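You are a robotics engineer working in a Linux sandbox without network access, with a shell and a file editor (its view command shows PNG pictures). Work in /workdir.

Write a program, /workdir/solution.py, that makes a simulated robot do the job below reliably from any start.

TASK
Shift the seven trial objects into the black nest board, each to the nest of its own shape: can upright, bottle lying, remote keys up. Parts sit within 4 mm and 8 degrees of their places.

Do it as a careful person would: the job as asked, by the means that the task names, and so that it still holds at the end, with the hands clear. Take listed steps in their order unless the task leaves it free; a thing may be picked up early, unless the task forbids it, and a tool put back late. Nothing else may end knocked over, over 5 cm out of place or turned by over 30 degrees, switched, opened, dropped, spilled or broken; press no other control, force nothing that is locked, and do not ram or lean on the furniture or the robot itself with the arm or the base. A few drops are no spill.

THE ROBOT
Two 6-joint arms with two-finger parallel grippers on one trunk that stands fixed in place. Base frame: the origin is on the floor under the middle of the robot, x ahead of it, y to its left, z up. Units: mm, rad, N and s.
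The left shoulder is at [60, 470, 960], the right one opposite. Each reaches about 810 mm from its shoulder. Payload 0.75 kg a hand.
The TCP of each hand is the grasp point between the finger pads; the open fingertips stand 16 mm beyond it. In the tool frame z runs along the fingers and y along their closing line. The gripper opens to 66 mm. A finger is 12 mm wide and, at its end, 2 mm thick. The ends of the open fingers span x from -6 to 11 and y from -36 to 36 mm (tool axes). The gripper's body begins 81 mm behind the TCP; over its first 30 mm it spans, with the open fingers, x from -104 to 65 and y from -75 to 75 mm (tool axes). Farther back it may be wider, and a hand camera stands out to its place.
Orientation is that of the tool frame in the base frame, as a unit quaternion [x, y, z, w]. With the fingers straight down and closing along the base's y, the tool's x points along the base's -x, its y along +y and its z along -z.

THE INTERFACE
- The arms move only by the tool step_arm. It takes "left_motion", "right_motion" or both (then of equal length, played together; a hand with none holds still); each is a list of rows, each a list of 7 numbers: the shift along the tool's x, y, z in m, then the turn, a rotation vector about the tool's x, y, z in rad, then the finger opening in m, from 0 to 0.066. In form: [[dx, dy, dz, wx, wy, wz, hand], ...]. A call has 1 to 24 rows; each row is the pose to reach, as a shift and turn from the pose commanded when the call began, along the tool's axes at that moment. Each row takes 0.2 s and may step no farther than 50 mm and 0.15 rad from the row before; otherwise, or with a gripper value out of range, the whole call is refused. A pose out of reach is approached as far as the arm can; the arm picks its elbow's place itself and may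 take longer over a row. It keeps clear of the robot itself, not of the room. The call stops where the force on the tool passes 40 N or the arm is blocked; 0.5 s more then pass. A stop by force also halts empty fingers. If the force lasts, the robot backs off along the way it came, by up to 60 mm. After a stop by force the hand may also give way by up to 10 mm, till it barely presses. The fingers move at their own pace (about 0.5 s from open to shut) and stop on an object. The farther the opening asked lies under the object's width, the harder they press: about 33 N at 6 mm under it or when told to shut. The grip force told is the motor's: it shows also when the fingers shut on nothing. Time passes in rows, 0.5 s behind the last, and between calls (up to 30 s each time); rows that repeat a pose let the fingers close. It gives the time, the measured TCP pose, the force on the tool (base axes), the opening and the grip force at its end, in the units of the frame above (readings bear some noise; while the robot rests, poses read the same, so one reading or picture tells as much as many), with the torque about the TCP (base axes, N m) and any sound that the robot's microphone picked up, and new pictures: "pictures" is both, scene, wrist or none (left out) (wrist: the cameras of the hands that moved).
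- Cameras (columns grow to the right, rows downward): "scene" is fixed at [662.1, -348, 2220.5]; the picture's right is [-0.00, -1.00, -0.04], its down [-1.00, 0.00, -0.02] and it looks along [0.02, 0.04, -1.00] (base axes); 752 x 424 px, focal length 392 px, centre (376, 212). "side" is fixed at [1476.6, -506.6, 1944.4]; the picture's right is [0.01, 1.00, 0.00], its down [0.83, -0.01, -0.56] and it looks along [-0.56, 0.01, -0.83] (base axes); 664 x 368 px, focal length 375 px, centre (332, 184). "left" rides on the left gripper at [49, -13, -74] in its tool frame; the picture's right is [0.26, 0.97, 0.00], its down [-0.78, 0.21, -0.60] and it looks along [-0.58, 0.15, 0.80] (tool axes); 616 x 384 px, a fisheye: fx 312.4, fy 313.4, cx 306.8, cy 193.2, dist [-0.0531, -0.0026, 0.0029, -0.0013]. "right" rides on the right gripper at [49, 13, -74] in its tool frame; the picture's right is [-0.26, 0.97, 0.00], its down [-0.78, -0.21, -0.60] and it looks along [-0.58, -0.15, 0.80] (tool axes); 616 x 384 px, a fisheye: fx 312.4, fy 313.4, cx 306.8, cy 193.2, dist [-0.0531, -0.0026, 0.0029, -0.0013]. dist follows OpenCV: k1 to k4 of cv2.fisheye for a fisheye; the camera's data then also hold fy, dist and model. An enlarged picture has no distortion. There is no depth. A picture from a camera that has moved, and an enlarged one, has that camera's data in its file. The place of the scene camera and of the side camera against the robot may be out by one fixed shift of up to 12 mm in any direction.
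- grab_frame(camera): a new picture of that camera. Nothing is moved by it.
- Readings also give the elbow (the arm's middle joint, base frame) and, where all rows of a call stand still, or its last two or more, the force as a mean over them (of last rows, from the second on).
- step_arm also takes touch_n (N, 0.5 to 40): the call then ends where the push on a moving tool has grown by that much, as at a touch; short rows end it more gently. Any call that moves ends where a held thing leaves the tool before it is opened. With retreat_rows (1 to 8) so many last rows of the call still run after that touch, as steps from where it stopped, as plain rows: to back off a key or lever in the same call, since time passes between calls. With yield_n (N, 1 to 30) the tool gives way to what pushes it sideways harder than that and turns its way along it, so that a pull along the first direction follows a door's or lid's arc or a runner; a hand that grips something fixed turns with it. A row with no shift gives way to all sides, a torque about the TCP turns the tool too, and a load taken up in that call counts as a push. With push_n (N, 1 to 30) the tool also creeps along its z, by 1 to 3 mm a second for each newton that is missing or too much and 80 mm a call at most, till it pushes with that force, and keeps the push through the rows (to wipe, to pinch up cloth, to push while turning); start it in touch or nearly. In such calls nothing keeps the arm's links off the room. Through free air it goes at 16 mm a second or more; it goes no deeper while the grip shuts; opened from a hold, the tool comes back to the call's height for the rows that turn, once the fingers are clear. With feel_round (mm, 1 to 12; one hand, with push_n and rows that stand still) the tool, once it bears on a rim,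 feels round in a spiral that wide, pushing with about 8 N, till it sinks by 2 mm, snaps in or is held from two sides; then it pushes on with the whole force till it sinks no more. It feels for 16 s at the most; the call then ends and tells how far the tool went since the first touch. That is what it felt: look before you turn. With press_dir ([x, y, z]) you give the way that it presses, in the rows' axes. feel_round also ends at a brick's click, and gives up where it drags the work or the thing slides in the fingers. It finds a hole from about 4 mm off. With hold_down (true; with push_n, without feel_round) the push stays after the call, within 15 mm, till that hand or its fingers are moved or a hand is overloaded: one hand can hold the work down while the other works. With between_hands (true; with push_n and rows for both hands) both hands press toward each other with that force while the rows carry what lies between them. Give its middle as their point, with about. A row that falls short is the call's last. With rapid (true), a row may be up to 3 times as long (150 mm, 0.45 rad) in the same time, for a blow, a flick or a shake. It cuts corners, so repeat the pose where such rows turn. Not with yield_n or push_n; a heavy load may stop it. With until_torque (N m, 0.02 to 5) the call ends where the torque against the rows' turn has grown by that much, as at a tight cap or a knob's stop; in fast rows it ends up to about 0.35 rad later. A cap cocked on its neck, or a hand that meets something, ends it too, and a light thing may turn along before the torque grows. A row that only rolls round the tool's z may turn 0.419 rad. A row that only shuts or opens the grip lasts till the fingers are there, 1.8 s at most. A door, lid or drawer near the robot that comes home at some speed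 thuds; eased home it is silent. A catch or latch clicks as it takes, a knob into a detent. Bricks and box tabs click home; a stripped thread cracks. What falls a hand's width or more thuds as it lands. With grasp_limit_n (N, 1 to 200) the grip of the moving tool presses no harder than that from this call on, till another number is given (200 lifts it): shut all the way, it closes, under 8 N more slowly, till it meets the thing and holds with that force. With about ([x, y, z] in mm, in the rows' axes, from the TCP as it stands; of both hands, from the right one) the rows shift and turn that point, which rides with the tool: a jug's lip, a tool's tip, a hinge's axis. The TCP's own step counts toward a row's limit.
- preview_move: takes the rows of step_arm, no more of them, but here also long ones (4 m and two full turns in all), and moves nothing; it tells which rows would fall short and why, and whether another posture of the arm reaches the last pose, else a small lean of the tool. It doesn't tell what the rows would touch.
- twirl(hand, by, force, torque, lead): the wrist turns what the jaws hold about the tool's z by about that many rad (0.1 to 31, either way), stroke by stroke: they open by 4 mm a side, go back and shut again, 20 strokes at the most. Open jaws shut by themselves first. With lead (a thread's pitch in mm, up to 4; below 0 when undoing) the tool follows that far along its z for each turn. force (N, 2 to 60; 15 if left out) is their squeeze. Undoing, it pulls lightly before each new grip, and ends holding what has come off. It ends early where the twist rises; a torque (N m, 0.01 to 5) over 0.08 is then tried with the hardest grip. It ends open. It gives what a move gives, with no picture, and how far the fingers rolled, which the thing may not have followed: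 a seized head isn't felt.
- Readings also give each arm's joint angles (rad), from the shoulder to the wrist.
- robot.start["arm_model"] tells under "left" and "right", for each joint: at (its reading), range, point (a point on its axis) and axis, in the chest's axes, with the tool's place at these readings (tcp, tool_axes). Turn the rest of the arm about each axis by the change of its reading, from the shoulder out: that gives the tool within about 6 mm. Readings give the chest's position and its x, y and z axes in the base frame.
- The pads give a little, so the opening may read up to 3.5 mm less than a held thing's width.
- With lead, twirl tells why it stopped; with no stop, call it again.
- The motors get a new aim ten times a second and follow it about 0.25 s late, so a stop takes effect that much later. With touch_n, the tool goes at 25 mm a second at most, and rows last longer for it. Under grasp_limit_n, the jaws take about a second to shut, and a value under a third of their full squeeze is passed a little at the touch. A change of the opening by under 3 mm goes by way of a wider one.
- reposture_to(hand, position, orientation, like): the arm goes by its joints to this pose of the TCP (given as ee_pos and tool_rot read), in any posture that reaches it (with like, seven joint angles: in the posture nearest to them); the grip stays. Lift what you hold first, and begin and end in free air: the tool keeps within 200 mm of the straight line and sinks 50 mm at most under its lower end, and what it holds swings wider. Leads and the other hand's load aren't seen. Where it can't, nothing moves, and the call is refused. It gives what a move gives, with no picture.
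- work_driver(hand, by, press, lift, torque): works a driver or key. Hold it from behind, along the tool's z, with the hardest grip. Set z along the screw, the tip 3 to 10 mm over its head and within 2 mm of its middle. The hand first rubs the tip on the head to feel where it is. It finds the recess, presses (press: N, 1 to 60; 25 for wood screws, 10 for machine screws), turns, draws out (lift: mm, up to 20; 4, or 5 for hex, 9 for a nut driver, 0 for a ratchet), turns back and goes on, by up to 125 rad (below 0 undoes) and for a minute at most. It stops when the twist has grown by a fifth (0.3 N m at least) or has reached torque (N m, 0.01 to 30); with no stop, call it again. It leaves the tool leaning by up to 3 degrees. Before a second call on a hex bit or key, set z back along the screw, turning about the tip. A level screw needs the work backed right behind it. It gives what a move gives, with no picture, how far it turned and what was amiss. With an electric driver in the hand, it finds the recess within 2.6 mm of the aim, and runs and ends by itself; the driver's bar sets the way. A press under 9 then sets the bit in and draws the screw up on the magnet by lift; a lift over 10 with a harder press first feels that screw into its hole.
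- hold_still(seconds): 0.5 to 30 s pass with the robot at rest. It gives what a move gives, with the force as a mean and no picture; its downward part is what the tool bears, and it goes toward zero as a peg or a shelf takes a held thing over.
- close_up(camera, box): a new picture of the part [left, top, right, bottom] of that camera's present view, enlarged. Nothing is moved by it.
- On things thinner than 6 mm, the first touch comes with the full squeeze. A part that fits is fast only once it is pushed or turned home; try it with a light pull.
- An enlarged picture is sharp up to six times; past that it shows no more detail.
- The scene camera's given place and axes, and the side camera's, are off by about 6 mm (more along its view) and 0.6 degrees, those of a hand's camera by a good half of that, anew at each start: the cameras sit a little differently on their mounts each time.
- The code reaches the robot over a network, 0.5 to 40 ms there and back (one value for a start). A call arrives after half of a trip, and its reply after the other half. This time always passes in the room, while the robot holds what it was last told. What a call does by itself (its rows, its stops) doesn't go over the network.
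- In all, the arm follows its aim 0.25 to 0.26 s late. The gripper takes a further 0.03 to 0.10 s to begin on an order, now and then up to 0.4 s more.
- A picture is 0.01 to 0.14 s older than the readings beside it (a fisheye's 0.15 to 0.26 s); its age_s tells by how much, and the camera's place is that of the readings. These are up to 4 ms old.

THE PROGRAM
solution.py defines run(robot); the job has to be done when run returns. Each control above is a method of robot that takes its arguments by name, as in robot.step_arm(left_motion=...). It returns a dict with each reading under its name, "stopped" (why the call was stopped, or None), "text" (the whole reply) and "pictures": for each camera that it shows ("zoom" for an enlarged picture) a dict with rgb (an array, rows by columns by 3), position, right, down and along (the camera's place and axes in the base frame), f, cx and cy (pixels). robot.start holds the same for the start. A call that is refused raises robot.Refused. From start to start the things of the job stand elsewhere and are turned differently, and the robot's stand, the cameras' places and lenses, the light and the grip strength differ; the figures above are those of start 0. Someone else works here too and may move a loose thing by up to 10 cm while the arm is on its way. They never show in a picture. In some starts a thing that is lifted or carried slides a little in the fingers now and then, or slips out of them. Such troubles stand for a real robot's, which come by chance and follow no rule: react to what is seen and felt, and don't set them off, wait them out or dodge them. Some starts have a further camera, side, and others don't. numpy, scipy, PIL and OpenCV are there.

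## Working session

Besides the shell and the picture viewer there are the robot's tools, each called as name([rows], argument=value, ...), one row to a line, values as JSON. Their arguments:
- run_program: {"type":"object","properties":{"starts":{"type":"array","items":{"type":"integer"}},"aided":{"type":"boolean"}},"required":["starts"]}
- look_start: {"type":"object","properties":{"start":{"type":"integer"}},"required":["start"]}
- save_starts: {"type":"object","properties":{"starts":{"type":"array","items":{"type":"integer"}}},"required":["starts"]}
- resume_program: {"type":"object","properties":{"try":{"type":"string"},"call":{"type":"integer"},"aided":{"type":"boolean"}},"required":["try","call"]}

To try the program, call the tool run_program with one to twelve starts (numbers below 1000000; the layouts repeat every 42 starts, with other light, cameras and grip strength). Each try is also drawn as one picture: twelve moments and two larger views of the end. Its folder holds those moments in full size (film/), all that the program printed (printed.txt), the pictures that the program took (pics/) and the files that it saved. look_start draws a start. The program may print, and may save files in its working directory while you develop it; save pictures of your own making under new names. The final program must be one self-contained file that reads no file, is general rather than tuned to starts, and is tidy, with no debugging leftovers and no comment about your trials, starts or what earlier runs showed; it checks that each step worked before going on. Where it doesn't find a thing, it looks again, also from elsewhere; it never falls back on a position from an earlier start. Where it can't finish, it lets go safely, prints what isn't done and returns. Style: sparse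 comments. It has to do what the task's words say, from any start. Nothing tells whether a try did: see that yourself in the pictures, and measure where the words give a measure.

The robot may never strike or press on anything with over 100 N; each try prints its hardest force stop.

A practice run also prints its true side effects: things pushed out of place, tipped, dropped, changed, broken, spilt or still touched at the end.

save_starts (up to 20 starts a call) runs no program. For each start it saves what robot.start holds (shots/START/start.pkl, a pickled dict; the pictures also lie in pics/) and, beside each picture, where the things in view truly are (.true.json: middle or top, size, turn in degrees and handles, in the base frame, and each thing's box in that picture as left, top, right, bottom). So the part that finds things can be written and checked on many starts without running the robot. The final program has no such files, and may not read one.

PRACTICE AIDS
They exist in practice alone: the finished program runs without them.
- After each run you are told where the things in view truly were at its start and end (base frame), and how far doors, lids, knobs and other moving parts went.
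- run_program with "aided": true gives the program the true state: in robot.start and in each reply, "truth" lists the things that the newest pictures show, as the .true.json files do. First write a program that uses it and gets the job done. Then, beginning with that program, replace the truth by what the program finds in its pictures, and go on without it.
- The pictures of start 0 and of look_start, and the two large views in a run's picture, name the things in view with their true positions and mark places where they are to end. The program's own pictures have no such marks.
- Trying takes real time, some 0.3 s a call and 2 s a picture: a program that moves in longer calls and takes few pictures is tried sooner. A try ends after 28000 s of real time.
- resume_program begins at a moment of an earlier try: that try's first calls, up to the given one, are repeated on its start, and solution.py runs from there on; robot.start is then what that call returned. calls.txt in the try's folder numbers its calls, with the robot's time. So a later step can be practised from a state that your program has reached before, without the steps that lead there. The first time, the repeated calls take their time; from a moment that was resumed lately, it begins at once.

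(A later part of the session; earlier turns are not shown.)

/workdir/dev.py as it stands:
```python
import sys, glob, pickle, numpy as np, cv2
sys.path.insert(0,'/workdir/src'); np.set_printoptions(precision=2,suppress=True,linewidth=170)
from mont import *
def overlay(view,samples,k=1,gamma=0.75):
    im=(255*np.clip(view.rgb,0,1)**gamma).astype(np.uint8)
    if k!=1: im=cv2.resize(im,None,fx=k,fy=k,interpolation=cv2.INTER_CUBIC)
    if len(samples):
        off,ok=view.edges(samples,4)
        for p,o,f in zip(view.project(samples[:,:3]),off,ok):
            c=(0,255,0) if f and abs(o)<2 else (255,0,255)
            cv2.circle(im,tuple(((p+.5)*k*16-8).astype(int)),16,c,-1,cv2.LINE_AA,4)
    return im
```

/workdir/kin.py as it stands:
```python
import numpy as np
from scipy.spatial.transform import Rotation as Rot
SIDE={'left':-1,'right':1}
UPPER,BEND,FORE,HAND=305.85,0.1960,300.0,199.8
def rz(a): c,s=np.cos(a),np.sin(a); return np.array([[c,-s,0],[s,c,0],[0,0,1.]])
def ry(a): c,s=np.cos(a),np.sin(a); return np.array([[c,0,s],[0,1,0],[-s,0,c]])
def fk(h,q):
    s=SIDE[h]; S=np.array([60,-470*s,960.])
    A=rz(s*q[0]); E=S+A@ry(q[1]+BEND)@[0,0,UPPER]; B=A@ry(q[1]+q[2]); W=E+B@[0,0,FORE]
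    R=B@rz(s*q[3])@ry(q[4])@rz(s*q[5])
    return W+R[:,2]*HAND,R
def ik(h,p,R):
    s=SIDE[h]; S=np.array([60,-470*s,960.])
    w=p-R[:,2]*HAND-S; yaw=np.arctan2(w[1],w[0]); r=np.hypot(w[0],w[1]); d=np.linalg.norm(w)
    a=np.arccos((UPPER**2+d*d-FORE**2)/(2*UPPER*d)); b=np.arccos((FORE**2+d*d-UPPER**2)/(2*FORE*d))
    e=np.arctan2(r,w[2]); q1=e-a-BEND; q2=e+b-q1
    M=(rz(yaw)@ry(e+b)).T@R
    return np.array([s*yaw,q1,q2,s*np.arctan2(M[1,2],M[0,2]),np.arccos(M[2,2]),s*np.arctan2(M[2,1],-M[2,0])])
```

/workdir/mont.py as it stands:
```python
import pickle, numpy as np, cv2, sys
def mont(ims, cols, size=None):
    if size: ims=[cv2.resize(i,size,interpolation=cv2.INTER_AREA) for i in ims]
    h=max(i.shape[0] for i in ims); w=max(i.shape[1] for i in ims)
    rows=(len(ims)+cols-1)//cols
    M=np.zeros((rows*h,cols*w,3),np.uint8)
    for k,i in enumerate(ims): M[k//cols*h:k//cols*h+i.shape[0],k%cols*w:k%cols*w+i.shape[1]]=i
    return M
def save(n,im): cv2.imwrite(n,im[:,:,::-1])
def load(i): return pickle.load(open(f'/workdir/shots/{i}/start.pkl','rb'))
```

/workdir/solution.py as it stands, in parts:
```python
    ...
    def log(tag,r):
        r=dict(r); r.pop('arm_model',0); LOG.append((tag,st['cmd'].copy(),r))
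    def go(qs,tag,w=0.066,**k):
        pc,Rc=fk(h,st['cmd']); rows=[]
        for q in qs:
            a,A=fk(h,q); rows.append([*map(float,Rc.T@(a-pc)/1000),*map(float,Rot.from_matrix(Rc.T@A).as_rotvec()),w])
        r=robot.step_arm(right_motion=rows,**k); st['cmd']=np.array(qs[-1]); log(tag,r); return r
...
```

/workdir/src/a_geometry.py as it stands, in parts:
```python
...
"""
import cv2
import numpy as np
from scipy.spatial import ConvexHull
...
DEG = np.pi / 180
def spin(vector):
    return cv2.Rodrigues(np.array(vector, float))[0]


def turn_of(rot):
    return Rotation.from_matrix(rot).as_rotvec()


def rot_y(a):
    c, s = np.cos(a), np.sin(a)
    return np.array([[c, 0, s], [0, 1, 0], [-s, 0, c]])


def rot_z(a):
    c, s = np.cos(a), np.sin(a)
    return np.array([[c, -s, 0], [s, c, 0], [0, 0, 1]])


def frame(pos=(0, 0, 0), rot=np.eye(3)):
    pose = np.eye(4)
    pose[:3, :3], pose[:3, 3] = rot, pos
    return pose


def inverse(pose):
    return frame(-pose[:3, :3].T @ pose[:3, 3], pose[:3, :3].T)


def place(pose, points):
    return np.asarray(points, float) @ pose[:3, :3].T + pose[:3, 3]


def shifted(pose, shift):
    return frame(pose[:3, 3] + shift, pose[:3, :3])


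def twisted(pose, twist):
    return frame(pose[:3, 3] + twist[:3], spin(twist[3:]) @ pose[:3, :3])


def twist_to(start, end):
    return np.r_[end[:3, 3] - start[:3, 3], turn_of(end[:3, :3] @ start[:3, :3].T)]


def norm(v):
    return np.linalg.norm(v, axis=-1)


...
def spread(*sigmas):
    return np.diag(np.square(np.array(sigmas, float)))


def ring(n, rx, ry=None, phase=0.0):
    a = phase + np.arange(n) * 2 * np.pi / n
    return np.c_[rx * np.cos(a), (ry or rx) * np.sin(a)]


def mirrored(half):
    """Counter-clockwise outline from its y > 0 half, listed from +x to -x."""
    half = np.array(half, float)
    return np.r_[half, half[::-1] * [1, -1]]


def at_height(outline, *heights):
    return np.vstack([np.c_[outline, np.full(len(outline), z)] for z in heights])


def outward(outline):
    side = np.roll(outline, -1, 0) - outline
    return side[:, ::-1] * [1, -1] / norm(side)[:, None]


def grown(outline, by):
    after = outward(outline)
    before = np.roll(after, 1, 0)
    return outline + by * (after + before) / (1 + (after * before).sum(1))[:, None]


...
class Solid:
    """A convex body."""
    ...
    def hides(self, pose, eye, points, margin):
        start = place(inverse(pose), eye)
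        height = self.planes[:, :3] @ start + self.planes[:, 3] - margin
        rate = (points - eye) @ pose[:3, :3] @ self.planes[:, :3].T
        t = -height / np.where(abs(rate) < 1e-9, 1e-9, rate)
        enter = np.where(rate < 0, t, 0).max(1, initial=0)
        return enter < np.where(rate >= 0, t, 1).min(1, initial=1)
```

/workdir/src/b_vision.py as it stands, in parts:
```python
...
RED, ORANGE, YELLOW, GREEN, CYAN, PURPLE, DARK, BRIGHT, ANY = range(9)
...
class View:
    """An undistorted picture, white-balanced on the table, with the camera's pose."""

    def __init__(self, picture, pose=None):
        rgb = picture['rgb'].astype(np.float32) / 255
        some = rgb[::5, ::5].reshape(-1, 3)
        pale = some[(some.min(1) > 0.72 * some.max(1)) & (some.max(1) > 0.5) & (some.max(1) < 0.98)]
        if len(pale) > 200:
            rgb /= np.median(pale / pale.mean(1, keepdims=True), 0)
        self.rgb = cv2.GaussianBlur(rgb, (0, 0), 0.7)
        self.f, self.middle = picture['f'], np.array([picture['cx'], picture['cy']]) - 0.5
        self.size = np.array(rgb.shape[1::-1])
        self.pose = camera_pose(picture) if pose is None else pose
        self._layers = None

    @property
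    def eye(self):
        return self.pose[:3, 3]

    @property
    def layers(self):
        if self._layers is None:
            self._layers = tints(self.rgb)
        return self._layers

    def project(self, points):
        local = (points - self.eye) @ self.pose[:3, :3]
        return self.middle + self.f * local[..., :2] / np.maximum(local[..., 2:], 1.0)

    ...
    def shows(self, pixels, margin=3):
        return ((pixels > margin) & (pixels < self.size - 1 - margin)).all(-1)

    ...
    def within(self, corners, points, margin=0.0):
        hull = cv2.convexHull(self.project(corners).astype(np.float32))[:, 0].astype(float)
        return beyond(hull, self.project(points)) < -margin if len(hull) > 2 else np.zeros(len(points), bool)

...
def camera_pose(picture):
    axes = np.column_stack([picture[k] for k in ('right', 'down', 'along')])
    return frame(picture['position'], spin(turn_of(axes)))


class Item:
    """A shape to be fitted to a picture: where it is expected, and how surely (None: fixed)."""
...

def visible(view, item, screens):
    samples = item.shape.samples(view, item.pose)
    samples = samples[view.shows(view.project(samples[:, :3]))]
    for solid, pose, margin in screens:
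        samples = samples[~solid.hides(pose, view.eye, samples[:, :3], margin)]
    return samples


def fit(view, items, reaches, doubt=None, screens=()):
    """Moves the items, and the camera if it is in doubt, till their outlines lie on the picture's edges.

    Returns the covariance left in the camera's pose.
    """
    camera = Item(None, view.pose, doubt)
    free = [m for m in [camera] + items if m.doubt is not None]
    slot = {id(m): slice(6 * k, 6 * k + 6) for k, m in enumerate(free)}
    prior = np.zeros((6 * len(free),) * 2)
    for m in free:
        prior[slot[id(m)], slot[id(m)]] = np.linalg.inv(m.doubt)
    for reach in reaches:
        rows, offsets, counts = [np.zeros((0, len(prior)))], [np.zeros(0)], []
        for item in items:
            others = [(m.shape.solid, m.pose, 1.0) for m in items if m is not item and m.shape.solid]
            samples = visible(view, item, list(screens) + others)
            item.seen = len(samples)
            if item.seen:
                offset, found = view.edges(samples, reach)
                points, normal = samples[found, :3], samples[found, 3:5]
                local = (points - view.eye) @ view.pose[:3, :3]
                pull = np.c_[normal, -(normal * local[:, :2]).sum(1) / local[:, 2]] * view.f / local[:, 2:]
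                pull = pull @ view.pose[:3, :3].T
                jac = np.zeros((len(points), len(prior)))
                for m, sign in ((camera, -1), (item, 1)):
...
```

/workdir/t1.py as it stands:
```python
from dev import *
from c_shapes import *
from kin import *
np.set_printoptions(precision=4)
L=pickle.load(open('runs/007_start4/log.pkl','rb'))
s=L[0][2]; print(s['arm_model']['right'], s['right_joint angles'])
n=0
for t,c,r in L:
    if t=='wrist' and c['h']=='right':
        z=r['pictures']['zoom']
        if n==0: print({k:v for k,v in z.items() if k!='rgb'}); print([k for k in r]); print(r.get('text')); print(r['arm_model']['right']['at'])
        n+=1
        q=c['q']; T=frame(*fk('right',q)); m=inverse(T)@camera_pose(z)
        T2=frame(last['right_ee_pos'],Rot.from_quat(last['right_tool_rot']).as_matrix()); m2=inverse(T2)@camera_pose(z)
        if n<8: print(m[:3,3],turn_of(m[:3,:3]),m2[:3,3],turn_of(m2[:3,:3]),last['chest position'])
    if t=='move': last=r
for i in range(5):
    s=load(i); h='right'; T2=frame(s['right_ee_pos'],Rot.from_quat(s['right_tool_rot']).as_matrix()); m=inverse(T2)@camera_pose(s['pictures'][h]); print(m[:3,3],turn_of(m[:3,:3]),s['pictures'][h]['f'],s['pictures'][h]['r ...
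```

```bash
cd /workdir && sed -i "s/; print(r\['arm_model'\]\['right'\]\['at'\])//" t1.py && python3 t1.py | tail -14; python3 - <<'E'
import pickle
L=pickle.load(open('/workdir/runs/007_start4/log.pkl','rb'))
print([ (r['arm_model']['right']['at'],r['right_joint angles']) for t,c,r in L if t=='move'][:3])
E
```

```text
['stopped', 'text', '1.21 times; it has an f, cx and cy of its own', 'truth', 'pictures']
1.21 times; it has an f, cx and cy of its own
[ 48.27    14.2153 -74.3473] [-0.4482 -0.5851  1.759 ] [ 48.9265  13.7868 -74.4996] [-0.4483 -0.5825  1.7567] [0.0, -0.0, 960.1]
[ 47.9617  12.3353 -74.7215] [-0.45   -0.5817  1.7607] [ 47.9977  11.9942 -74.6624] [-0.449  -0.5789  1.7577] [0.0, -0.0, 960.1]
[ 48.1671  12.3863 -74.9288] [-0.4491 -0.5829  1.7594] [ 48.2651  12.2522 -74.6079] [-0.4487 -0.5798  1.7574] [0.0, -0.0, 960.1]
[ 47.6445  13.9062 -74.5547] [-0.4495 -0.5823  1.7601] [ 48.0307  13.8463 -74.2477] [-0.4479 -0.582   1.7579] [0.0, -0.0, 960.1]
[ 47.9704  13.6654 -74.268 ] [-0.4492 -0.5826  1.759 ] [ 47.8418  13.616  -74.1824] [-0.4488 -0.5801  1.7582] [0.0, -0.0, 960.1]
[ 48.5511  13.6199 -75.0721] [-0.4486 -0.584   1.7578] [ 48.7966  13.5505 -74.4085] [-0.4489 -0.5822  1.7576] [0.0, -0.0, 960.1]
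[ 47.7417  13.3221 -74.849 ] [-0.4488 -0.5831  1.7586] [ 47.9626  13.3073 -74.5971] [-0.4465 -0.5832  1.7575] [0.0, -0.0, 960.1]
[ 47.4685  12.9506 -74.2553] [-0.4485 -0.5835  1.7605] 312.4 (384, 616, 3) (424, 752, 3)
[ 49.5465  13.0474 -74.8391] [-0.4458 -0.5848  1.7597] 312.4 (384, 616, 3) (424, 752, 3)
[ 48.3958  11.9553 -74.3385] [-0.45   -0.5862  1.7578] 312.4 (384, 616, 3) (424, 752, 3)
[ 48.499   13.6512 -74.7547] [-0.4471 -0.582   1.7584] 312.4 (384, 616, 3) (424, 752, 3)
[ 47.6477  13.0538 -74.5497] [-0.4462 -0.5808  1.7576] 312.4 (384, 616, 3) (424, 752, 3)Traceback (most recent call last):
  File "<stdin>", line 3, in <module>
KeyError: 'arm_model'
```

```bash
cd /workdir && cat > t1.py <<'E'
from dev import *
from c_shapes import *
from kin import *
np.set_printoptions(precision=3)
L=pickle.load(open('runs/010_start0/log.pkl','rb'))
E=[]
for t,c,r in L:
    q=np.array(r['right_joint angles'])[[0,1,3,4,5,6]]
    E.append(twist_to(frame(*fk('right',q)),frame(r['right_ee_pos'],Rot.from_quat(r['right_tool_rot']).as_matrix()))*[1,1,1,1e3,1e3,1e3])
E=np.array(E); print(E.mean(0),E.std(0)); print(E[57:67].round(2))
for k,(t,c,r) in enumerate(L[57:116],57):
    q=np.array(r['right_joint angles'])[[0,1,3,4,5,6]]
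    if t!='saw' or k%4==0: print(t,((q-c)*1e3).round().astype(int),end=' | ')
L=pickle.load(open('runs/010_start4/log.pkl','rb')); print()
for k,(t,c,r) in enumerate(L):
    q=np.array(r['right_joint angles'])[[0,1,3,4,5,6]]
    if t not in('saw','hold','up') or k%4==0: print(t,((q-c)*1e3).round().astype(int),end=' | ')
E
python3 t1.py
```

```text
[ 0.019  0.028  0.081 -0.029 -0.641 -0.8  ] [0.311 0.317 0.307 1.034 1.359 1.044]
[[ 0.35  0.03  0.3   1.48 -1.11  1.43]
 [ 0.27 -0.2   0.7   1.47 -1.11 -1.01]
 [ 0.27 -0.3  -0.09 -0.44 -1.41 -0.99]
 [-0.21  0.61  0.01 -0.43 -1.4  -0.43]
 [ 0.07  0.54 -0.21 -1.15 -2.07 -1.63]
 [-0.02  0.28 -0.08 -0.53 -1.36 -1.64]
 [-0.02  0.18 -0.18 -0.53 -1.36 -1.64]
 [-0.28  0.09  0.05 -1.04 -0.61 -0.97]
 [ 0.34 -0.2   0.1   1.07 -0.89  0.88]
 [ 0.21 -0.35 -0.03 -0.77  0.08 -0.04]]
sync [ 3  6 16  0  1 -4] | hold [ 3  8 14  0  1 -2] | hold [ 3  8 12  0  1 -2] | saw [ 0  4 11 -1 -2  0] | saw [-5  7 -1  2 -1 -8] | saw [-2 13  8  2  1  0] | saw [ 3 30  8 -1  7  2] | saw [ 3 48 14  4  3  0] | saw [ 1 42 19  3 -7 -1] | saw [-2 41 15  2 -4  0] | saw [-3 21  9  2 -7 -3] | saw [-3  4 13 -1 -7 -3] | saw [-3  7  4 -2  2 -2] | big [  3  60 -15   5  19   4] | hold [  2  59 -19   5  21   2] | big [ -4  18 -32  -1   8  -3] | hold [ -3  21 -30  -1  12  -2] | big [ 0 53  4  5  7  2] | hold [ 0 53  1  5  7  2] | big [-4  4 -8 -6  0 -3] | hold [-4  6 -4 -5  0 -3] | n4 [ 1 58 -6  7 16 -4] | n4 [-5  2  1  0 -4 -7] | n8 [ 1 48 16  5  6  3] | n8 [-4  6  4 -2 -4 -7] | n16 [ 3 48 11  0  2  1] | n16 [-4  4  6 -3 -6 -4] | sync [ 3 34 -6  0  4  3] | sync [ 0 -1 -4  2  8 -2] | 
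sync [ 3  7 -5  0  8  2] | saw [ 1  3  2 -3 -2 -3] | saw [ 0  0  6 -4 -3 -7] | saw [ 1 14  8  3  2  0] | saw [ 3 32  9  4  5  3] | saw [ 4 44  9  1  7  2] | saw [ 2 38 15  0 -4  4] | saw [ 1 36  5 -1  1  1] | saw [-1 16  2 -2  2  0] | saw [-1  3  4 -5 -2 -1] | saw [ 0  6  5 -2 -1 -3] | big [ 2 40 15  5  7  5] | hold [ 2 40 13  5  7  5] | big [-4  1  0 -6 -2 -4] | big [ 2 43 10  3 10 -2] | hold [ 2 42  6  3  9 -2] | big [-3  5  2 -3 -9 -4] | n4 [ 4 43 13  3  6  5] | n4 [-3  5  1 -2 -3 -3] | n8 [ 1 45 12  7  9  4] | n8 [-2  6 -2 -7 -1 -6] | n16 [ 3 45 13  3  2  2] | n16 [-3  6 -2 -2  1 -3] | sync [ 3  3 19  0 -6 -8] | saw [-2  6 13  1 -6  0] | saw [-1  7 -1 -2 -1 -2] | saw [-2 13 10  2 -4 -4] | saw [ 3 31 -5  3 11  2] | saw [ 3 49 -2  4  6  3] | saw [ 1 51  8  5  2 -1] | saw [-2 44 10  2 -2  0] | saw [-2 24  7  3 -1  1] | saw [-2  7  6  1 -2  0] | saw [-3  1  6 -4 -6 -2] | big [ 2 41 30  5 -5  4] | big [ -3  -1  11  -1 -11  -5] | big [ 0 52  6  5  5  4] | big [-3  4  1 -3 -6 -5] | n4 [ 1 50 20  7 -1  3] | n4 [ -2  -1  15  -3 -13  -6] | n8 [ 3 50 13  3  0  1] | n8 [-4  6  6  0 -3 -7] | n16 [ 4 57  1  2  9  1] | n16 [-4  4  8 -3 -6 -6] | sync [ 5 34 -4 -2  4  8] | sync [ 1 -1 -4 -3  8  3] | shut [ 1  3  1  0 -2  0] | press [ 0 -1  1  0  4 -2] | press [ 0  2 -1  0  8 -2] | press [ 0  1 -2  0  9 -2] | press [ 0  1 -2  0  9 -2] | press [ 0  2 -3  0  7 -2] | press [ 0  2 -3  0  9 -2] | press [ 0  3 -4  0  8 -2] | press [-2  3 -5  0  8 -2] | press [-2  3 -5  0 10 -2] | press [-2  4 -3  0  8 -2] | press [-2 -3 -4  0 12 -2] | press [ -2 -11  -4   0  20  -2] | press [ -2 -20  -2  -2  24  -2] | press [  0 -33   0   2  31   0] | sync [ 0 34 10  0 -8 -2] | touch [   0 -135    0    0  152   -2] | up [   0 -153    0    0  191   -2] | up [   0 -198  -11    0  247   -2] | 
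```

```bash
cd /workdir && cat > t1.py <<'E'
from dev import *
from c_shapes import *
ims=[]
for f,t0 in (('runs/007_start1','scene'),('runs/007_start7','scene'),('runs/007_start18','scene'),('runs/007_start4','side')):
    L=pickle.load(open(f+'/log.pkl','rb'))
    for t,c,r in L:
        if t==t0:
            v=View(r['pictures']['zoom']); im=(255*np.clip(v.rgb,0,1)**.45).astype(np.uint8); print(v.eye)
            for x,z,c in ((120,890,(255,0,0)),(120,850,(0,255,0)),(160,890,(255,255,0)),(160,850,(0,255,255))):
                u=v.project(np.array([[x,-600,z],[x,600,z]],float)).astype(int); cv2.line(im,tuple(u[0]),tuple(u[1]),c,1)
            ims.append(cv2.resize(im,(752,424)))
save('v/a.png',mont(ims,2))
E
python3 t1.py
```

```text
[ 889.7 -393.4 2204.8]
[1646.8 -387.3 1828.3]
[  507.3 -1022.4  2138.8]
[  114.8 -1502.6  1650.2]
```

View /workdir/v/a.png

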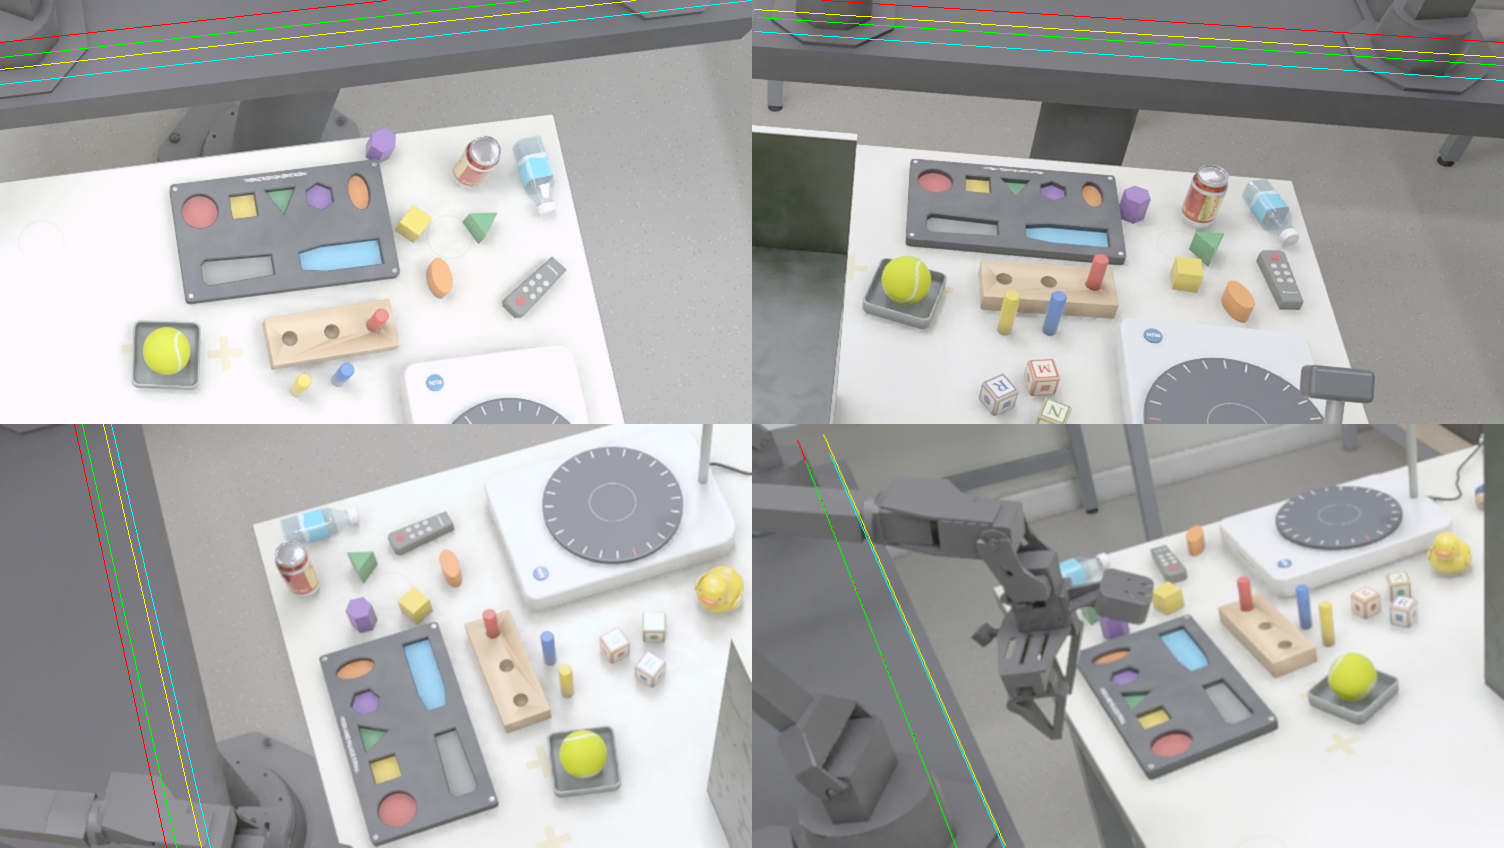

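```bash
cd /workdir && python3 - <<'E'
import re
p='src/b_vision.py'; s=open(p).read()
s=s.replace('''    """An undistorted picture, white-balanced on the table, with the camera's pose."""

    def __init__(self, picture, pose=None):''','''    """An undistorted picture, white-balanced on the table, with the camera's pose and what rides in front of it."""

    def __init__(self, picture, pose, screens=()):''')
s=s.replace('''        self.pose = camera_pose(picture) if pose is None else pose
''','''        self.pose = self.prior = pose
        self.screens = screens
''')
s=s.replace('''def visible(view, item, screens):
    samples = item.shape.samples(view, item.pose)
    samples = samples[view.shows(view.project(samples[:, :3]))]
    for solid, pose, margin in screens:
        samples = samples[~solid.hides(pose, view.eye, samples[:, :3], margin)]
    return samples


def fit(view, items, reaches, doubt=None, screens=()):''','''def visible(view, item, others):
    samples = item.shape.samples(view, item.pose)
    samples = samples[view.shows(view.project(samples[:, :3]))]
    screens = [(solid, view.pose @ pose) for solid, pose in view.screens]
    for solid, pose in screens + [(m.shape.solid, m.pose) for m in others if m is not item and m.shape.solid]:
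        samples = samples[~solid.hides(pose, view.eye, samples[:, :3], 2.5)]
    return samples


def fit(view, items, reaches, doubt=None, others=()):''')
s=s.replace('''    camera = Item(None, view.pose, doubt)
''','''    camera = Item(None, view.prior, doubt)
    camera.pose = view.pose
''')
s=s.replace('''            others = [(m.shape.solid, m.pose, 1.0) for m in items if m is not item and m.shape.solid]
            samples = visible(view, item, list(screens) + others)
''','''            samples = visible(view, item, [*items, *others])
''')
open(p,'w').write(s)
E
cat > src/c_shapes.py <<'E'
from b_vision import *
# ---------------------------------------------------------------- shapes

TABLE = 750.0
BOARD_TOP, NEST_FLOOR = 16.0, 6.0


def line_points(loop, outs, normals, others, kind, step=2.5):
    """Points along a closed 3D loop: place, tangent, outward way, the two faces' normals, kind."""
    rows = []
    for a, b, out, n, m in zip(loop, np.roll(loop, -1, 0), *np.broadcast_arrays(outs, normals, others, loop)[:3]):
        count = max(1, round(norm(b - a) / step))
        rows += [np.r_[a + (b - a) * (k + 0.5) / count, (b - a) / norm(b - a), out, n, m, kind] for k in range(count)]
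    return np.array(rows)


def disc(x, y, z, radius, kind):
    outline = ring(12, radius)
    return line_points(at_height(outline + [x, y], z), at_height(outward(outline), 0), Z, Z, kind)


def hoop(radius, z, out, slope, kind):
    """A circle round the z axis on a face whose normal rises by slope; its edge faces up or down the face."""
    outline = ring(40, radius)
    radial = at_height(outward(outline), 0)
    normal = np.cos(slope) * radial + np.sin(slope) * Z
    return line_points(at_height(outline, z), out * (np.cos(slope) * Z - np.sin(slope) * radial), normal, normal, kind)


def section(x, half, corner):
    """A rounded square across the x axis."""
    arcs = ring(24, corner, phase=np.pi / 24)
    return np.c_[np.full(24, x), arcs + np.sign(arcs) * (half - corner)]


def bevelled(outline, low, high, bevel):
    return np.r_[at_height(outline, low + bevel, high - bevel), at_height(grown(outline, -bevel), low, high)]


def turns_about(axis, count):
    return [spin(axis * 2 * np.pi * k / count) for k in range(count)]


class Shape:
    """A trial object.

    parts: convex bodies seen by their silhouettes; lines: edges on its faces; mark: colour, middle and
    largest area of its coloured patch; turns: rotations that leave it the same; rests: other ways it can
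    lie; holds: closing axis, middle and cost of each way to grip it; depths: how far down the fingertips go.
    """

    def __init__(self, name, parts, lines, mark, turns, rests, holds, depths=(22, 14)):
        self.name, self.parts, self.lines = name, parts, np.vstack(lines)
        self.colour, self.spot, self.area = mark
        self.turns = np.array([frame(rot=turn) for turn in turns])
        self.rests, self.holds, self.depths = rests, holds, depths
        self.solid = Solid(np.vstack([corners for corners, _ in parts]))
        self.corners = self.solid.corners

    def resting(self, point, rot):
        return frame(point - Z * (self.corners @ rot[2]).min(), rot)

    def width(self, axis, middle):
        tapers = self.name == 'remote' and abs(axis[1]) > 0.9
        return 32.3 + 0.085 * middle[0] if tapers else np.ptp(self.corners @ axis)

    def samples(self, view, pose):
        parts = [(place(pose, corners), kind) for corners, kind in self.parts]
        found = []
        for corners, kind in parts:
            rim = view.outline(corners, kind)
            for other, _ in parts:
                if other is not corners and len(rim):
                    rim = rim[~view.within(other, rim[:, :3], -1)]
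            found.append(rim)
        points = place(pose, self.lines[:, :3])
        tangent, out, first, second = (self.lines[:, k:k + 3] @ pose[:3, :3].T for k in (3, 6, 9, 12))
        sight = (view.eye - points) / norm(view.eye - points)[:, None]
        facing = np.minimum((first * sight).sum(1), (second * sight).sum(1)) > 0.15
        flat = view.project(points)
        normal = (view.project(points + tangent) - flat)[:, ::-1] * [1, -1]
        facing &= norm(normal) > 0.2
        normal *= (np.sign((normal * (view.project(points + out) - flat)).sum(1)) / (norm(normal) + 1e-9))[:, None]
        return np.vstack(found + [np.c_[points, normal, self.lines[:, 15]][facing]])


def across(degrees, middle=(0, 0, 0), cost=0.0):
    return [(rot_z(a * DEG) @ X, rot_z(a * DEG) @ middle, cost) for a in degrees]


def block(name, colour, outline, height, turns, holds):
    sides = at_height(outward(outline), 0)
    lines = [line_points(at_height(grown(outline, -0.35), z * (height - 0.7) / 2), sides, sides, z * Z, ANY)
             for z in (1, -1)]
    if len(outline) < 8:
        for corner, a, b in zip(outline, sides, np.roll(sides, 1, 0)):
            lines.append(line_points(at_height(corner[None], 2 - height / 2, height / 2 - 2), a - b, a, b, ANY, 5.0))
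    widest = sides[np.argmin((sides[:, :2] * outline).sum(1))]
    turns = [turn @ flip for turn in turns for flip in turns_about(X, 2)]
    return Shape(name, [(bevelled(outline, -height / 2, height / 2, 0.7), colour)], lines, (colour, 0 * Z, 3000),
                 turns, [spin(np.cross(widest, -Z) * np.pi / 2)], holds + [(Z, 0 * Z, 0.5)])


def can():
    profile = [(23, -44), (24.7, -36.5), (24.7, 29.3), (21.7, 38.1), (20.8, 42.4)]
    body = np.vstack([at_height(ring(32, radius), z) for radius, z in profile])
    lines = [hoop(19.9, 43.9, -1, np.pi / 2, DARK), hoop(21.7, 38.1, 1, 0.4, RED), hoop(24.7, 30, -1, 0.2, RED),
             hoop(24.7, 23.8, 1, 0, ANY), hoop(24.7, -28.3, -1, 0, RED)]
    return Shape('can', [(body, ANY)], lines, (RED, 0 * Z, 6000), turns_about(Z, 24), [rot_y(np.pi / 2)],
                 across(range(0, 180, 15)), (38,))


def bottle():
    waist = section(0, 17.7, 6.2)
    body = np.vstack([section(-57.5, 15.3, 5.3), waist - 55.5 * X, waist + 16.4 * X, section(43, 7.9, 7.9)])
    cap = np.vstack([section(x, 11.4, 11.4) for x in (44.7, 57.3)])
    sides = np.c_[np.zeros(24), outward(waist[:, 1:])]
    label = [line_points(waist + x * X, np.sign(x) * X, sides, sides, ANY) for x in (-29, 8.2)]
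    holds = [(axis, x * X, cost) for axis in (Y, Z) for x, cost in ((-8, 0), (6, 0.5), (-24, 0.5))]
    return Shape('bottle', [(body, ANY), (cap, ANY)], label, (CYAN, -10 * X, 5000), turns_about(X, 4), [], holds)


def remote():
    keys = [disc(x, y, 10, 4, BRIGHT) for x in (15.5, 1.5, -12.5) for y in (-7, 7)] + [disc(33.8, 0, 10, 6, RED)]
    holds = [(Y, x * X, cost) for x, cost in ((2, 0), (18, 0.5), (-14, 0.5))]
    return Shape('remote', [(bevelled(REMOTE, -9.5, 8.3, 1.2), ANY)], keys, (RED, np.array([33.8, 0, 10]), 250),
                 [np.eye(3)], [], holds, (22,))


SQUARE, TRIANGLE, HEXAGON, OVAL = ring(4, 24.04, phase=np.pi / 4), ring(3, 23.55), ring(6, 20), ring(16, 27, 14)
BOTTLE, REMOTE = mirrored([(57.5, 12), (25.5, 18), (-57.5, 18)]), mirrored([(50, 12), (44, 18), (-50, 14)])
CUBE_TURNS = [turn @ roll for turn in turns_about(Z, 4) for roll in turns_about(np.ones(3) / 3 ** 0.5, 3)]
SHAPES = [
    can(), bottle(), remote(),
    block('cube', YELLOW, SQUARE, 34, CUBE_TURNS, across((0, 90))),
    block('three-sided prism', GREEN, TRIANGLE, 36, turns_about(Z, 3), across((0, 120, 240), 5.9 * X)),
    block('six-sided prism', PURPLE, HEXAGON, 42, turns_about(Z, 6), across((30, 90, 150)) + across((0, 60, 120), cost=2)),
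    block('oval block', ORANGE, OVAL, 30, turns_about(Z, 2), across((90,)) + across((0,), cost=3))]


class Board:
    """The nest board; its origin is on the table under its middle, its long side along y."""

    nests = {
        'can': (ring(32, 25), frame([-44, -116, NEST_FLOOR]), RED),
        'cube': (SQUARE, frame([-44, -52, NEST_FLOOR]), YELLOW),
        'three-sided prism': (TRIANGLE, frame([-49.9, 4, NEST_FLOOR]), GREEN),
        'six-sided prism': (HEXAGON, frame([-44, 60, NEST_FLOOR]), PURPLE),
        'oval block': (OVAL, frame([-44, 118, NEST_FLOOR]), ORANGE),
        'bottle': (BOTTLE, frame([50, 75, NEST_FLOOR], rot_z(-np.pi / 2)), CYAN),
        'remote': (REMOTE, frame([50, -75, NEST_FLOOR], rot_z(-np.pi / 2)), BRIGHT),
    }
    corners = at_height(np.vstack([ring(16, 5) + [x, y] for x in (-85, 85) for y in (-150, 150)]), 0, BOARD_TOP)
    solid = Solid(corners)

    def __init__(self):
        self.loops = [([place(pose, at_height(grown(outline, by), z)) for by, z in ((1, 0), (1, 7.8), (2.7, 9.9))], colour)
                      for outline, pose, colour in self.nests.values()]
        self.plain = [(at_height(ring(12, 3.3) + [x, y], 16.4), BRIGHT) for x in (-82, 82) for y in (-147, 147)]
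        self.plain.append((self.corners, DARK))

    def samples(self, view, pose):
        found = [view.outline(place(pose, corners), kind) for corners, kind in self.plain]
        for loops, colour in self.loops:
            loops = [place(pose, loop) for loop in loops]
            for loop in loops:
                rim = view.outline(loop, colour)
                if len(rim):
                    others = [view.within(other, rim[:, :3]) for other in loops if other is not loop]
                    found.append(rim[others[0] & others[1]])
            if len(rim):
                rim = rim[~view.within(loops[1], rim[:, :3], -3.5)]
                found.append(np.c_[rim[:, :5], np.full(len(rim), DARK)])
        return np.vstack(found)


BOARD = Board()
E
cat > src/d_arm.py <<'E'
from c_shapes import *
# ---------------------------------------------------------------- arms

UPPER, BEND, FORE, HAND, STRETCH = 305.85, 0.196, 300.0, 199.8, 598.0
MOUNTS = {'left': frame([48.6, -13, -74.5], spin([-0.5435, -0.4187, 1.2644])),
          'right': frame([48.5, 12.8, -74.5], spin([-0.448, -0.5827, 1.7594]))}
WRIST_BOX = [100, 0, 516, 260]
OPEN = 66.0
# Each joint rests within a dead band round its command: the band's middle and half width.
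SAG = np.array([0, 23, 4, 0, 1, 0]) / 1000
SLACK = np.array([3.2, 20, 5, 2.7, 4.5, 4]) / 1000
STILL = np.array([1, 2.5, 2.5, 2, 2, 2.5]) / 1000
# Cuts through a finger: z, then its span in x and, from the gripping face outward, in y.
FINGER = np.array([(16, -0.8, 9.2, -0.1, 1.7), (-24, -14.7, 17.2, 3.7, 19.2), (-45, -27, 27, 4, 27), (-70, -29, 29, 4, 27)])


def finger_corners(opening, side, cuts=FINGER):
    return np.array([(x, side * (opening / 2 + y), cut[0]) for cut in cuts for x in cut[1:3] for y in cut[3:]])


class Fingertips:
    solid = None

    def __init__(self, opening):
        self.opening = opening

    def samples(self, view, pose):
        rims = np.vstack([view.outline(finger_corners(self.opening, side, FINGER[:2]), DARK, 4) for side in (1, -1)])
        return rims[rims[:, 2] > -14]


class Stopped(Exception):
    """A motion ended early."""


class Arm:
    """An arm, moved in true poses: it learns how they differ from its readings and leads its joints' friction."""

    def __init__(self, robot, name):
        self.robot, self.name = robot, name
        self.side = 1 if name == 'left' else -1
        self.shoulder = np.array([60, 470 * self.side, 960.0])
        self.mount = MOUNTS[name]
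        # Offsets of the six joints, of the shoulder's place, and of the tool on the wrist.
        self.error = np.zeros(15)
        self.doubt = spread(0.02, 0.012, 0.015, 0.05, 0.05, 0.06, 15, 15, 3, 1.5, 1.5, 1.5, 0.003, 0.003, 0.003)
        self.read(robot.start)
        self.aim, self.sag, self.way = self.q, SAG, np.zeros(6)
        self.opening, self.seen_at = OPEN, self.tool
        self.synced = self.calibrated = self.parked = False

    def read(self, reply):
        self.q = np.delete(reply[self.name + '_joint angles'], 2)
        self.width = reply[self.name + '_width']

    def forward(self, q):
        base = rot_z(-self.side * q[0])
        fore = base @ rot_y(q[1] + q[2])
        wrist = self.shoulder + UPPER * (base @ rot_y(q[1] + BEND))[:, 2] + FORE * fore[:, 2]
        rot = fore @ rot_z(-self.side * q[3]) @ rot_y(q[4]) @ rot_z(-self.side * q[5])
        return frame(wrist + HAND * rot[:, 2], rot)

    def backward(self, poses):
        """Joint angles for one pose or many, drawn in where out of reach, and the wrist's distance."""
        x, y, z = np.moveaxis(poses[..., :3, 3] - HAND * poses[..., :3, 2] - self.shoulder, -1, 0)
        yaw, far = np.arctan2(y, x), np.sqrt(x * x + y * y + z * z)
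        d = np.clip(far, 100, STRETCH)
        slope = np.arccos(np.clip(z / d, -1, 1))
        upper = slope - np.arccos((UPPER ** 2 + d * d - FORE ** 2) / (2 * UPPER * d)) - BEND
        pitch = slope + np.arccos((FORE ** 2 + d * d - UPPER ** 2) / (2 * FORE * d))
        along = np.stack([np.cos(yaw) * np.sin(pitch), np.sin(yaw) * np.sin(pitch), np.cos(pitch)], -1)
        aside = np.stack([-np.sin(yaw), np.cos(yaw), 0 * yaw], -1)
        m = np.stack([np.cross(aside, along), aside, along], -2) @ poses[..., :3, :3]
        roll, twist = np.arctan2(m[..., 1, 2], m[..., 0, 2]), np.arctan2(m[..., 2, 1], -m[..., 2, 0])
        bend = np.arccos(np.clip(m[..., 2, 2], -1, 1))
        return np.stack([-self.side * yaw, upper, pitch - upper, -self.side * roll, bend, -self.side * twist], -1), far

    def tool_at(self, q, error=None):
        error = self.error if error is None else error
        return shifted(self.forward(q + error[:6]), error[6:9]) @ frame(error[9:12], spin(error[12:]))

    def joints_for(self, poses):
        poses = frame(-self.error[6:9]) @ poses @ inverse(frame(self.error[9:12], spin(self.error[12:])))
        q, far = self.backward(poses)
        return q - self.error[:6], far

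    @property
    def tool(self):
        return self.tool_at(self.q)

    # -- seeing

    def snap(self):
        """A picture whose pose is given in the tool's frame."""
        picture = self.robot.close_up(camera=self.name, box=WRIST_BOX)['pictures']['zoom']
        fingers = [(Solid(finger_corners(self.width, side)), inverse(self.mount)) for side in (1, -1)]
        return View(picture, self.mount, fingers)

    def find_mount(self, view):
        """Places the camera on the hand by the open fingertips in its picture."""
        view = View.moved(view, MOUNTS[self.name], ())
        tips = Item(Fingertips(self.width), frame())
        fit(view, [tips], (36, 28, 20, 14, 9, 6, 4, 3), spread(3.5, 2.5, 3.5, 0.005, 0.005, 0.005))
        if tips.match > 0.6:
            self.mount = view.pose
        return tips.match > 0.6

    def slopes(self):
        here = self.tool @ self.mount
        return np.column_stack([twist_to(here, self.tool_at(self.q, self.error + step) @ self.mount)
                                for step in np.eye(15) * 1e-4]) / 1e-4

    def camera_doubt(self):
        moved = twist_to(self.seen_at, self.tool)
        drift = 1 + min(norm(moved[:3]) + 100 * norm(moved[3:]), 300) / 75
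        self.doubt[6:, 6:] += spread(0.3, 0.3, 0.3, 0, 0, 0, 0.0008, 0.0008, 0.0008) * drift ** 2
        self.seen_at = self.tool
        slopes = self.slopes()
        return slopes @ self.doubt @ slopes.T

    def learn(self, camera, left):
        """Takes in where a picture shows the camera to be, and the covariance left in that."""
        prior = self.error
        for _ in range(3):
            slopes = self.slopes()
            expected = slopes @ self.doubt @ slopes.T
            gain = self.doubt @ slopes.T @ np.linalg.inv(expected)
            self.error = prior + gain @ (twist_to(self.tool @ self.mount, camera) + slopes @ (self.error - prior))
        self.doubt = self.doubt - gain @ (expected - left) @ gain.T
        self.seen_at = self.tool

    # -- moving

    def play(self, aims):
        steps = []
        for a, b in zip([self.aim] + aims, aims):
            move = twist_to(self.forward(a), self.forward(b))
            count = int(max(norm(move[:3]) / 42, norm(move[3:]) / 0.13)) + 1
            steps += list(np.linspace(a, b, count + 1)[1:])
        for first in range(0, len(steps), 24):
            back = inverse(self.forward(self.aim))
            rows = [back @ self.forward(q) for q in steps[first:first + 24]]
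            rows = [np.r_[row[:3, 3] / 1000, turn_of(row[:3, :3]), self.opening / 1000].tolist() for row in rows]
            reply = self.robot.step_arm(**{self.name + '_motion': rows})
            self.read(reply)
            self.aim = steps[first + len(rows) - 1]
            if reply['stopped']:
                self.aim, self.way, self.synced = self.q, np.zeros(6), False
                raise Stopped(reply['stopped'])

    def follow(self, path):
        """Goes through joint angles, first taking up the slack of each joint that turns back."""
        self.parked = False
        aims, at, aim = [], self.q, self.aim
        if abs(path[-1] - at).max() > 0.4:
            self.sag = SAG
        for q in path:
            moving = abs(q - at) > STILL
            way = np.where(moving, np.sign(q - at), self.way)
            lead = way * SLACK - self.sag
            if (way != self.way).any():
                aims.append(np.where(way != self.way, at + lead - 0.15 * way * SLACK, aim))
            at, self.way = np.where(moving, q, at), way
            aim = np.where(moving, at + lead, aim)
            aims.append(aim)
        self.play(aims + [aim] * 2)
        self.sag = self.sag + np.clip(0.7 * moving * (self.q - at), -2 * SLACK, 2 * SLACK)

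    def move(self, pose, step=20.0):
        """Goes straight to a pose near by."""
        start = self.tool
        twist = twist_to(start, pose)
        count = int(max(norm(twist[:3]) / step, norm(twist[3:]) / 0.1)) + 1
        self.follow([self.joints_for(twisted(start, twist * k / count))[0] for k in range(1, count + 1)])

    def rise(self, height):
        self.move(shifted(self.tool, height * Z))

    def set_opening(self, opening):
        self.opening = min(opening, OPEN)
        self.play([self.aim] * 3)

    def posture(self, q):
        """Goes by the joints through free air, after which the commanded pose is known exactly."""
        pose = self.forward(q)
        reply = self.robot.reposture_to(hand=self.name, position=pose[:3, 3].tolist(), like=np.insert(q, 2, 0).tolist(),
                                        orientation=Rotation.from_matrix(pose[:3, :3]).as_quat().tolist())
        self.read(reply)
        self.aim, self.sag, self.way = q, SAG, np.zeros(6)
        self.synced = not reply['stopped']
        if reply['stopped']:
            self.aim = self.q
            raise Stopped(reply['stopped'])

    def park(self):
        if not self.parked:
            if self.tool[2, 3] < 940:
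                self.rise(950 - self.tool[2, 3])
            self.posture(self.backward(frame([300, 540 * self.side, 1010], rot_y(np.pi)))[0])
            self.parked = True
E
python3 - <<'E'
p='/workdir/src/b_vision.py'; s=open(p).read()
s=s.replace('''    @property
    def eye(self):''','''    def moved(self, pose, screens):
        view = copy.copy(self)
        view.pose = view.prior = pose
        view.screens = screens
        return view

    @property
    def eye(self):''')
open(p,'w').write(s)
p='/workdir/src/a_geometry.py'; s=open(p).read()
s=s.replace('import cv2\n','import copy\n\nimport cv2\n')
open(p,'w').write(s)
p='/workdir/src/d_arm.py'; s=open(p).read()
s=s.replace('View.moved(view, ','view.moved(')
open(p,'w').write(s)
E
cat > build.py <<'E'
import sys, glob, re
files=sorted(glob.glob('/workdir/src/[a-z]_*.py'))
extra=[a for a in sys.argv[1:] if a.endswith('.py')]
parts=[re.sub(r'^from [a-z]_\w+ import \*\n','',open(f).read(),flags=re.M).rstrip('\n') for f in files+extra]
s='\n\n\n'.join(parts)+'\n'
if 'clean' in sys.argv: s=re.sub(r'^ *note\(.*\n','',s,flags=re.M)
else: s+='\n\n'+open('/workdir/devlog.py').read()
open('/workdir/solution.py','w').write(s); compile(s,'solution.py','exec'); print(len(s.splitlines()),'lines')
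E
cat > devlog.py <<'E'
import pickle, time, traceback
_LOG=[]; _NOTES=[]; _run=run
def note(*a):
    _NOTES.append('%3d '%(len(_LOG)-1)+' '.join(np.array2string(x,precision=1,suppress_small=True,max_line_width=200) if isinstance(x,np.ndarray) else '%.2f'%x if isinstance(x,float) else str(x) for x in a))
def _pack(r):
    r=dict(r); r['pictures']={k:dict(p,rgb=cv2.imencode('.png',p['rgb'])[1]) for k,p in (r.get('pictures') or {}).items()}
    return r
class _Rec:
    def __init__(s,r): s._r=r; s.Refused=r.Refused; s.start=r.start; _LOG.append(('start',{},_pack(r.start)))
    def __getattr__(s,n):
        def f(**k):
            try: r=getattr(s._r,n)(**k)
            except s.Refused as e: _LOG.append((n,k,str(e))); raise
            _LOG.append((n,k,_pack(r))); return r
        return f
def run(robot):
    try: _run(_Rec(robot))
    except Exception: _NOTES.append(traceback.format_exc()); print('CRASH',_NOTES[-1][-400:])
    finally:
        _NOTES.append('cpu %.0f'%time.process_time())
        pickle.dump(_LOG,open('log.pkl','wb')); open('notes.txt','w').write('\n'.join(_NOTES)+'\n')
E
cat > x_prec.py <<'E'
def run(robot):
    arms=[Arm(robot,h) for h in ('left','right')]
    for a in arms: a.park()
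    rng=np.random.default_rng(1)
    for a in arms:
        for k in range(14):
            while 1:
                p=np.array([rng.uniform(330,560),a.side*rng.uniform(-60,300),930]); R=rot_z(rng.uniform(-3,3))@rot_y(np.pi)@rot_y(rng.uniform(-20,25)*DEG)
                q,far=a.joints_for(frame(p+60*Z,R))
                if far<592 and abs(q[5])<2.8 and q[4]>.4: break
            a.follow(list(np.linspace(a.q,q,12)[1:])); E=[]
            for z in (25,10,4,-8):
                T=frame(p+z*Z,R); a.move(T,12 if z>10 else 4); E.append(twist_to(T,a.tool)*[1,1,1,1/DEG,1/DEG,1/DEG])
            T=shifted(T,25*Z); a.move(T,8); E.append(twist_to(T,a.tool)*[1,1,1,1/DEG,1/DEG,1/DEG])
            note(a.name,int(far),*[e[[0,1,2,5]] for e in E])
            a.rise(40)
        a.park()
E
python3 build.py x_prec.py
```

```text
728 lines
```

run_program(starts=[1])

```text
start 1: the program ran to its end; ended at 463 s after 213 calls; force stops 0; side effects: none; picture: runs/011_start1/film.png
truly, at the start (base frame, mm): mini can middle [328.0, 164.0, 794.0], turned 79.0 degrees; mini bottle middle [351.0, 257.0, 768.0], turned -176.0 degrees; mini remote middle [514.0, 222.0, 759.0], turned -54.0 degrees; wooden cube middle [399.0, 66.0, 767.0], turned 45.0 degrees; three-sided prism middle [419.0, 161.0, 768.0], turned -95.0 degrees; six-sided prism middle [275.0, 39.0, 771.0], turned 78.0 degrees; oval block middle [484.0, 88.0, 765.0], turned 95.0 degrees; wooden peg middle [543.0, -20.0, 793.0], turned -90.0 degrees; turntable run button middle [638.0, 45.0, 790.0], slid to -0.0 (shut 0.0, open 2.0); peg board middle [545.0, -80.0, 764.0], turned -88.0 degrees; wooden peg middle [610.0, -78.0, 785.0], turned -90.0 degrees; wooden peg middle [617.0, -138.0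, 785.0], turned -90.0 degrees; turntable platter middle [780.0, 125.0, 796.0], turned to 0.0 degrees (shut 0.0, open 360.0)
truly, at the end (base frame, mm): mini can middle [328.0, 164.0, 794.0], turned 79.0 degrees; mini bottle middle [351.0, 257.0, 768.0], turned -176.0 degrees; mini remote middle [514.0, 222.0, 759.0], turned -54.0 degrees; wooden cube middle [399.0, 66.0, 767.0], turned 45.0 degrees; three-sided prism middle [419.0, 161.0, 768.0], turned -95.0 degrees; six-sided prism middle [275.0, 39.0, 771.0], turned 78.0 degrees; oval block middle [484.0, 88.0, 765.0], turned 95.0 degrees; tennis ball middle [545.0, -314.0, 787.0], turned -100.0 degrees; small grey tray middle [545.0, -314.0, 761.0], turned -100.0 degrees
truly, parts that move: turntable run button slides from 0 (shut) to 2 (open) mm: -0 at the start, -0 to -0 on the way, -0 at the end; turntable platter turns from 0 (shut) to 360 (open) degrees: 0 at the start, 0 to 0 on the way, 0 at the end
```

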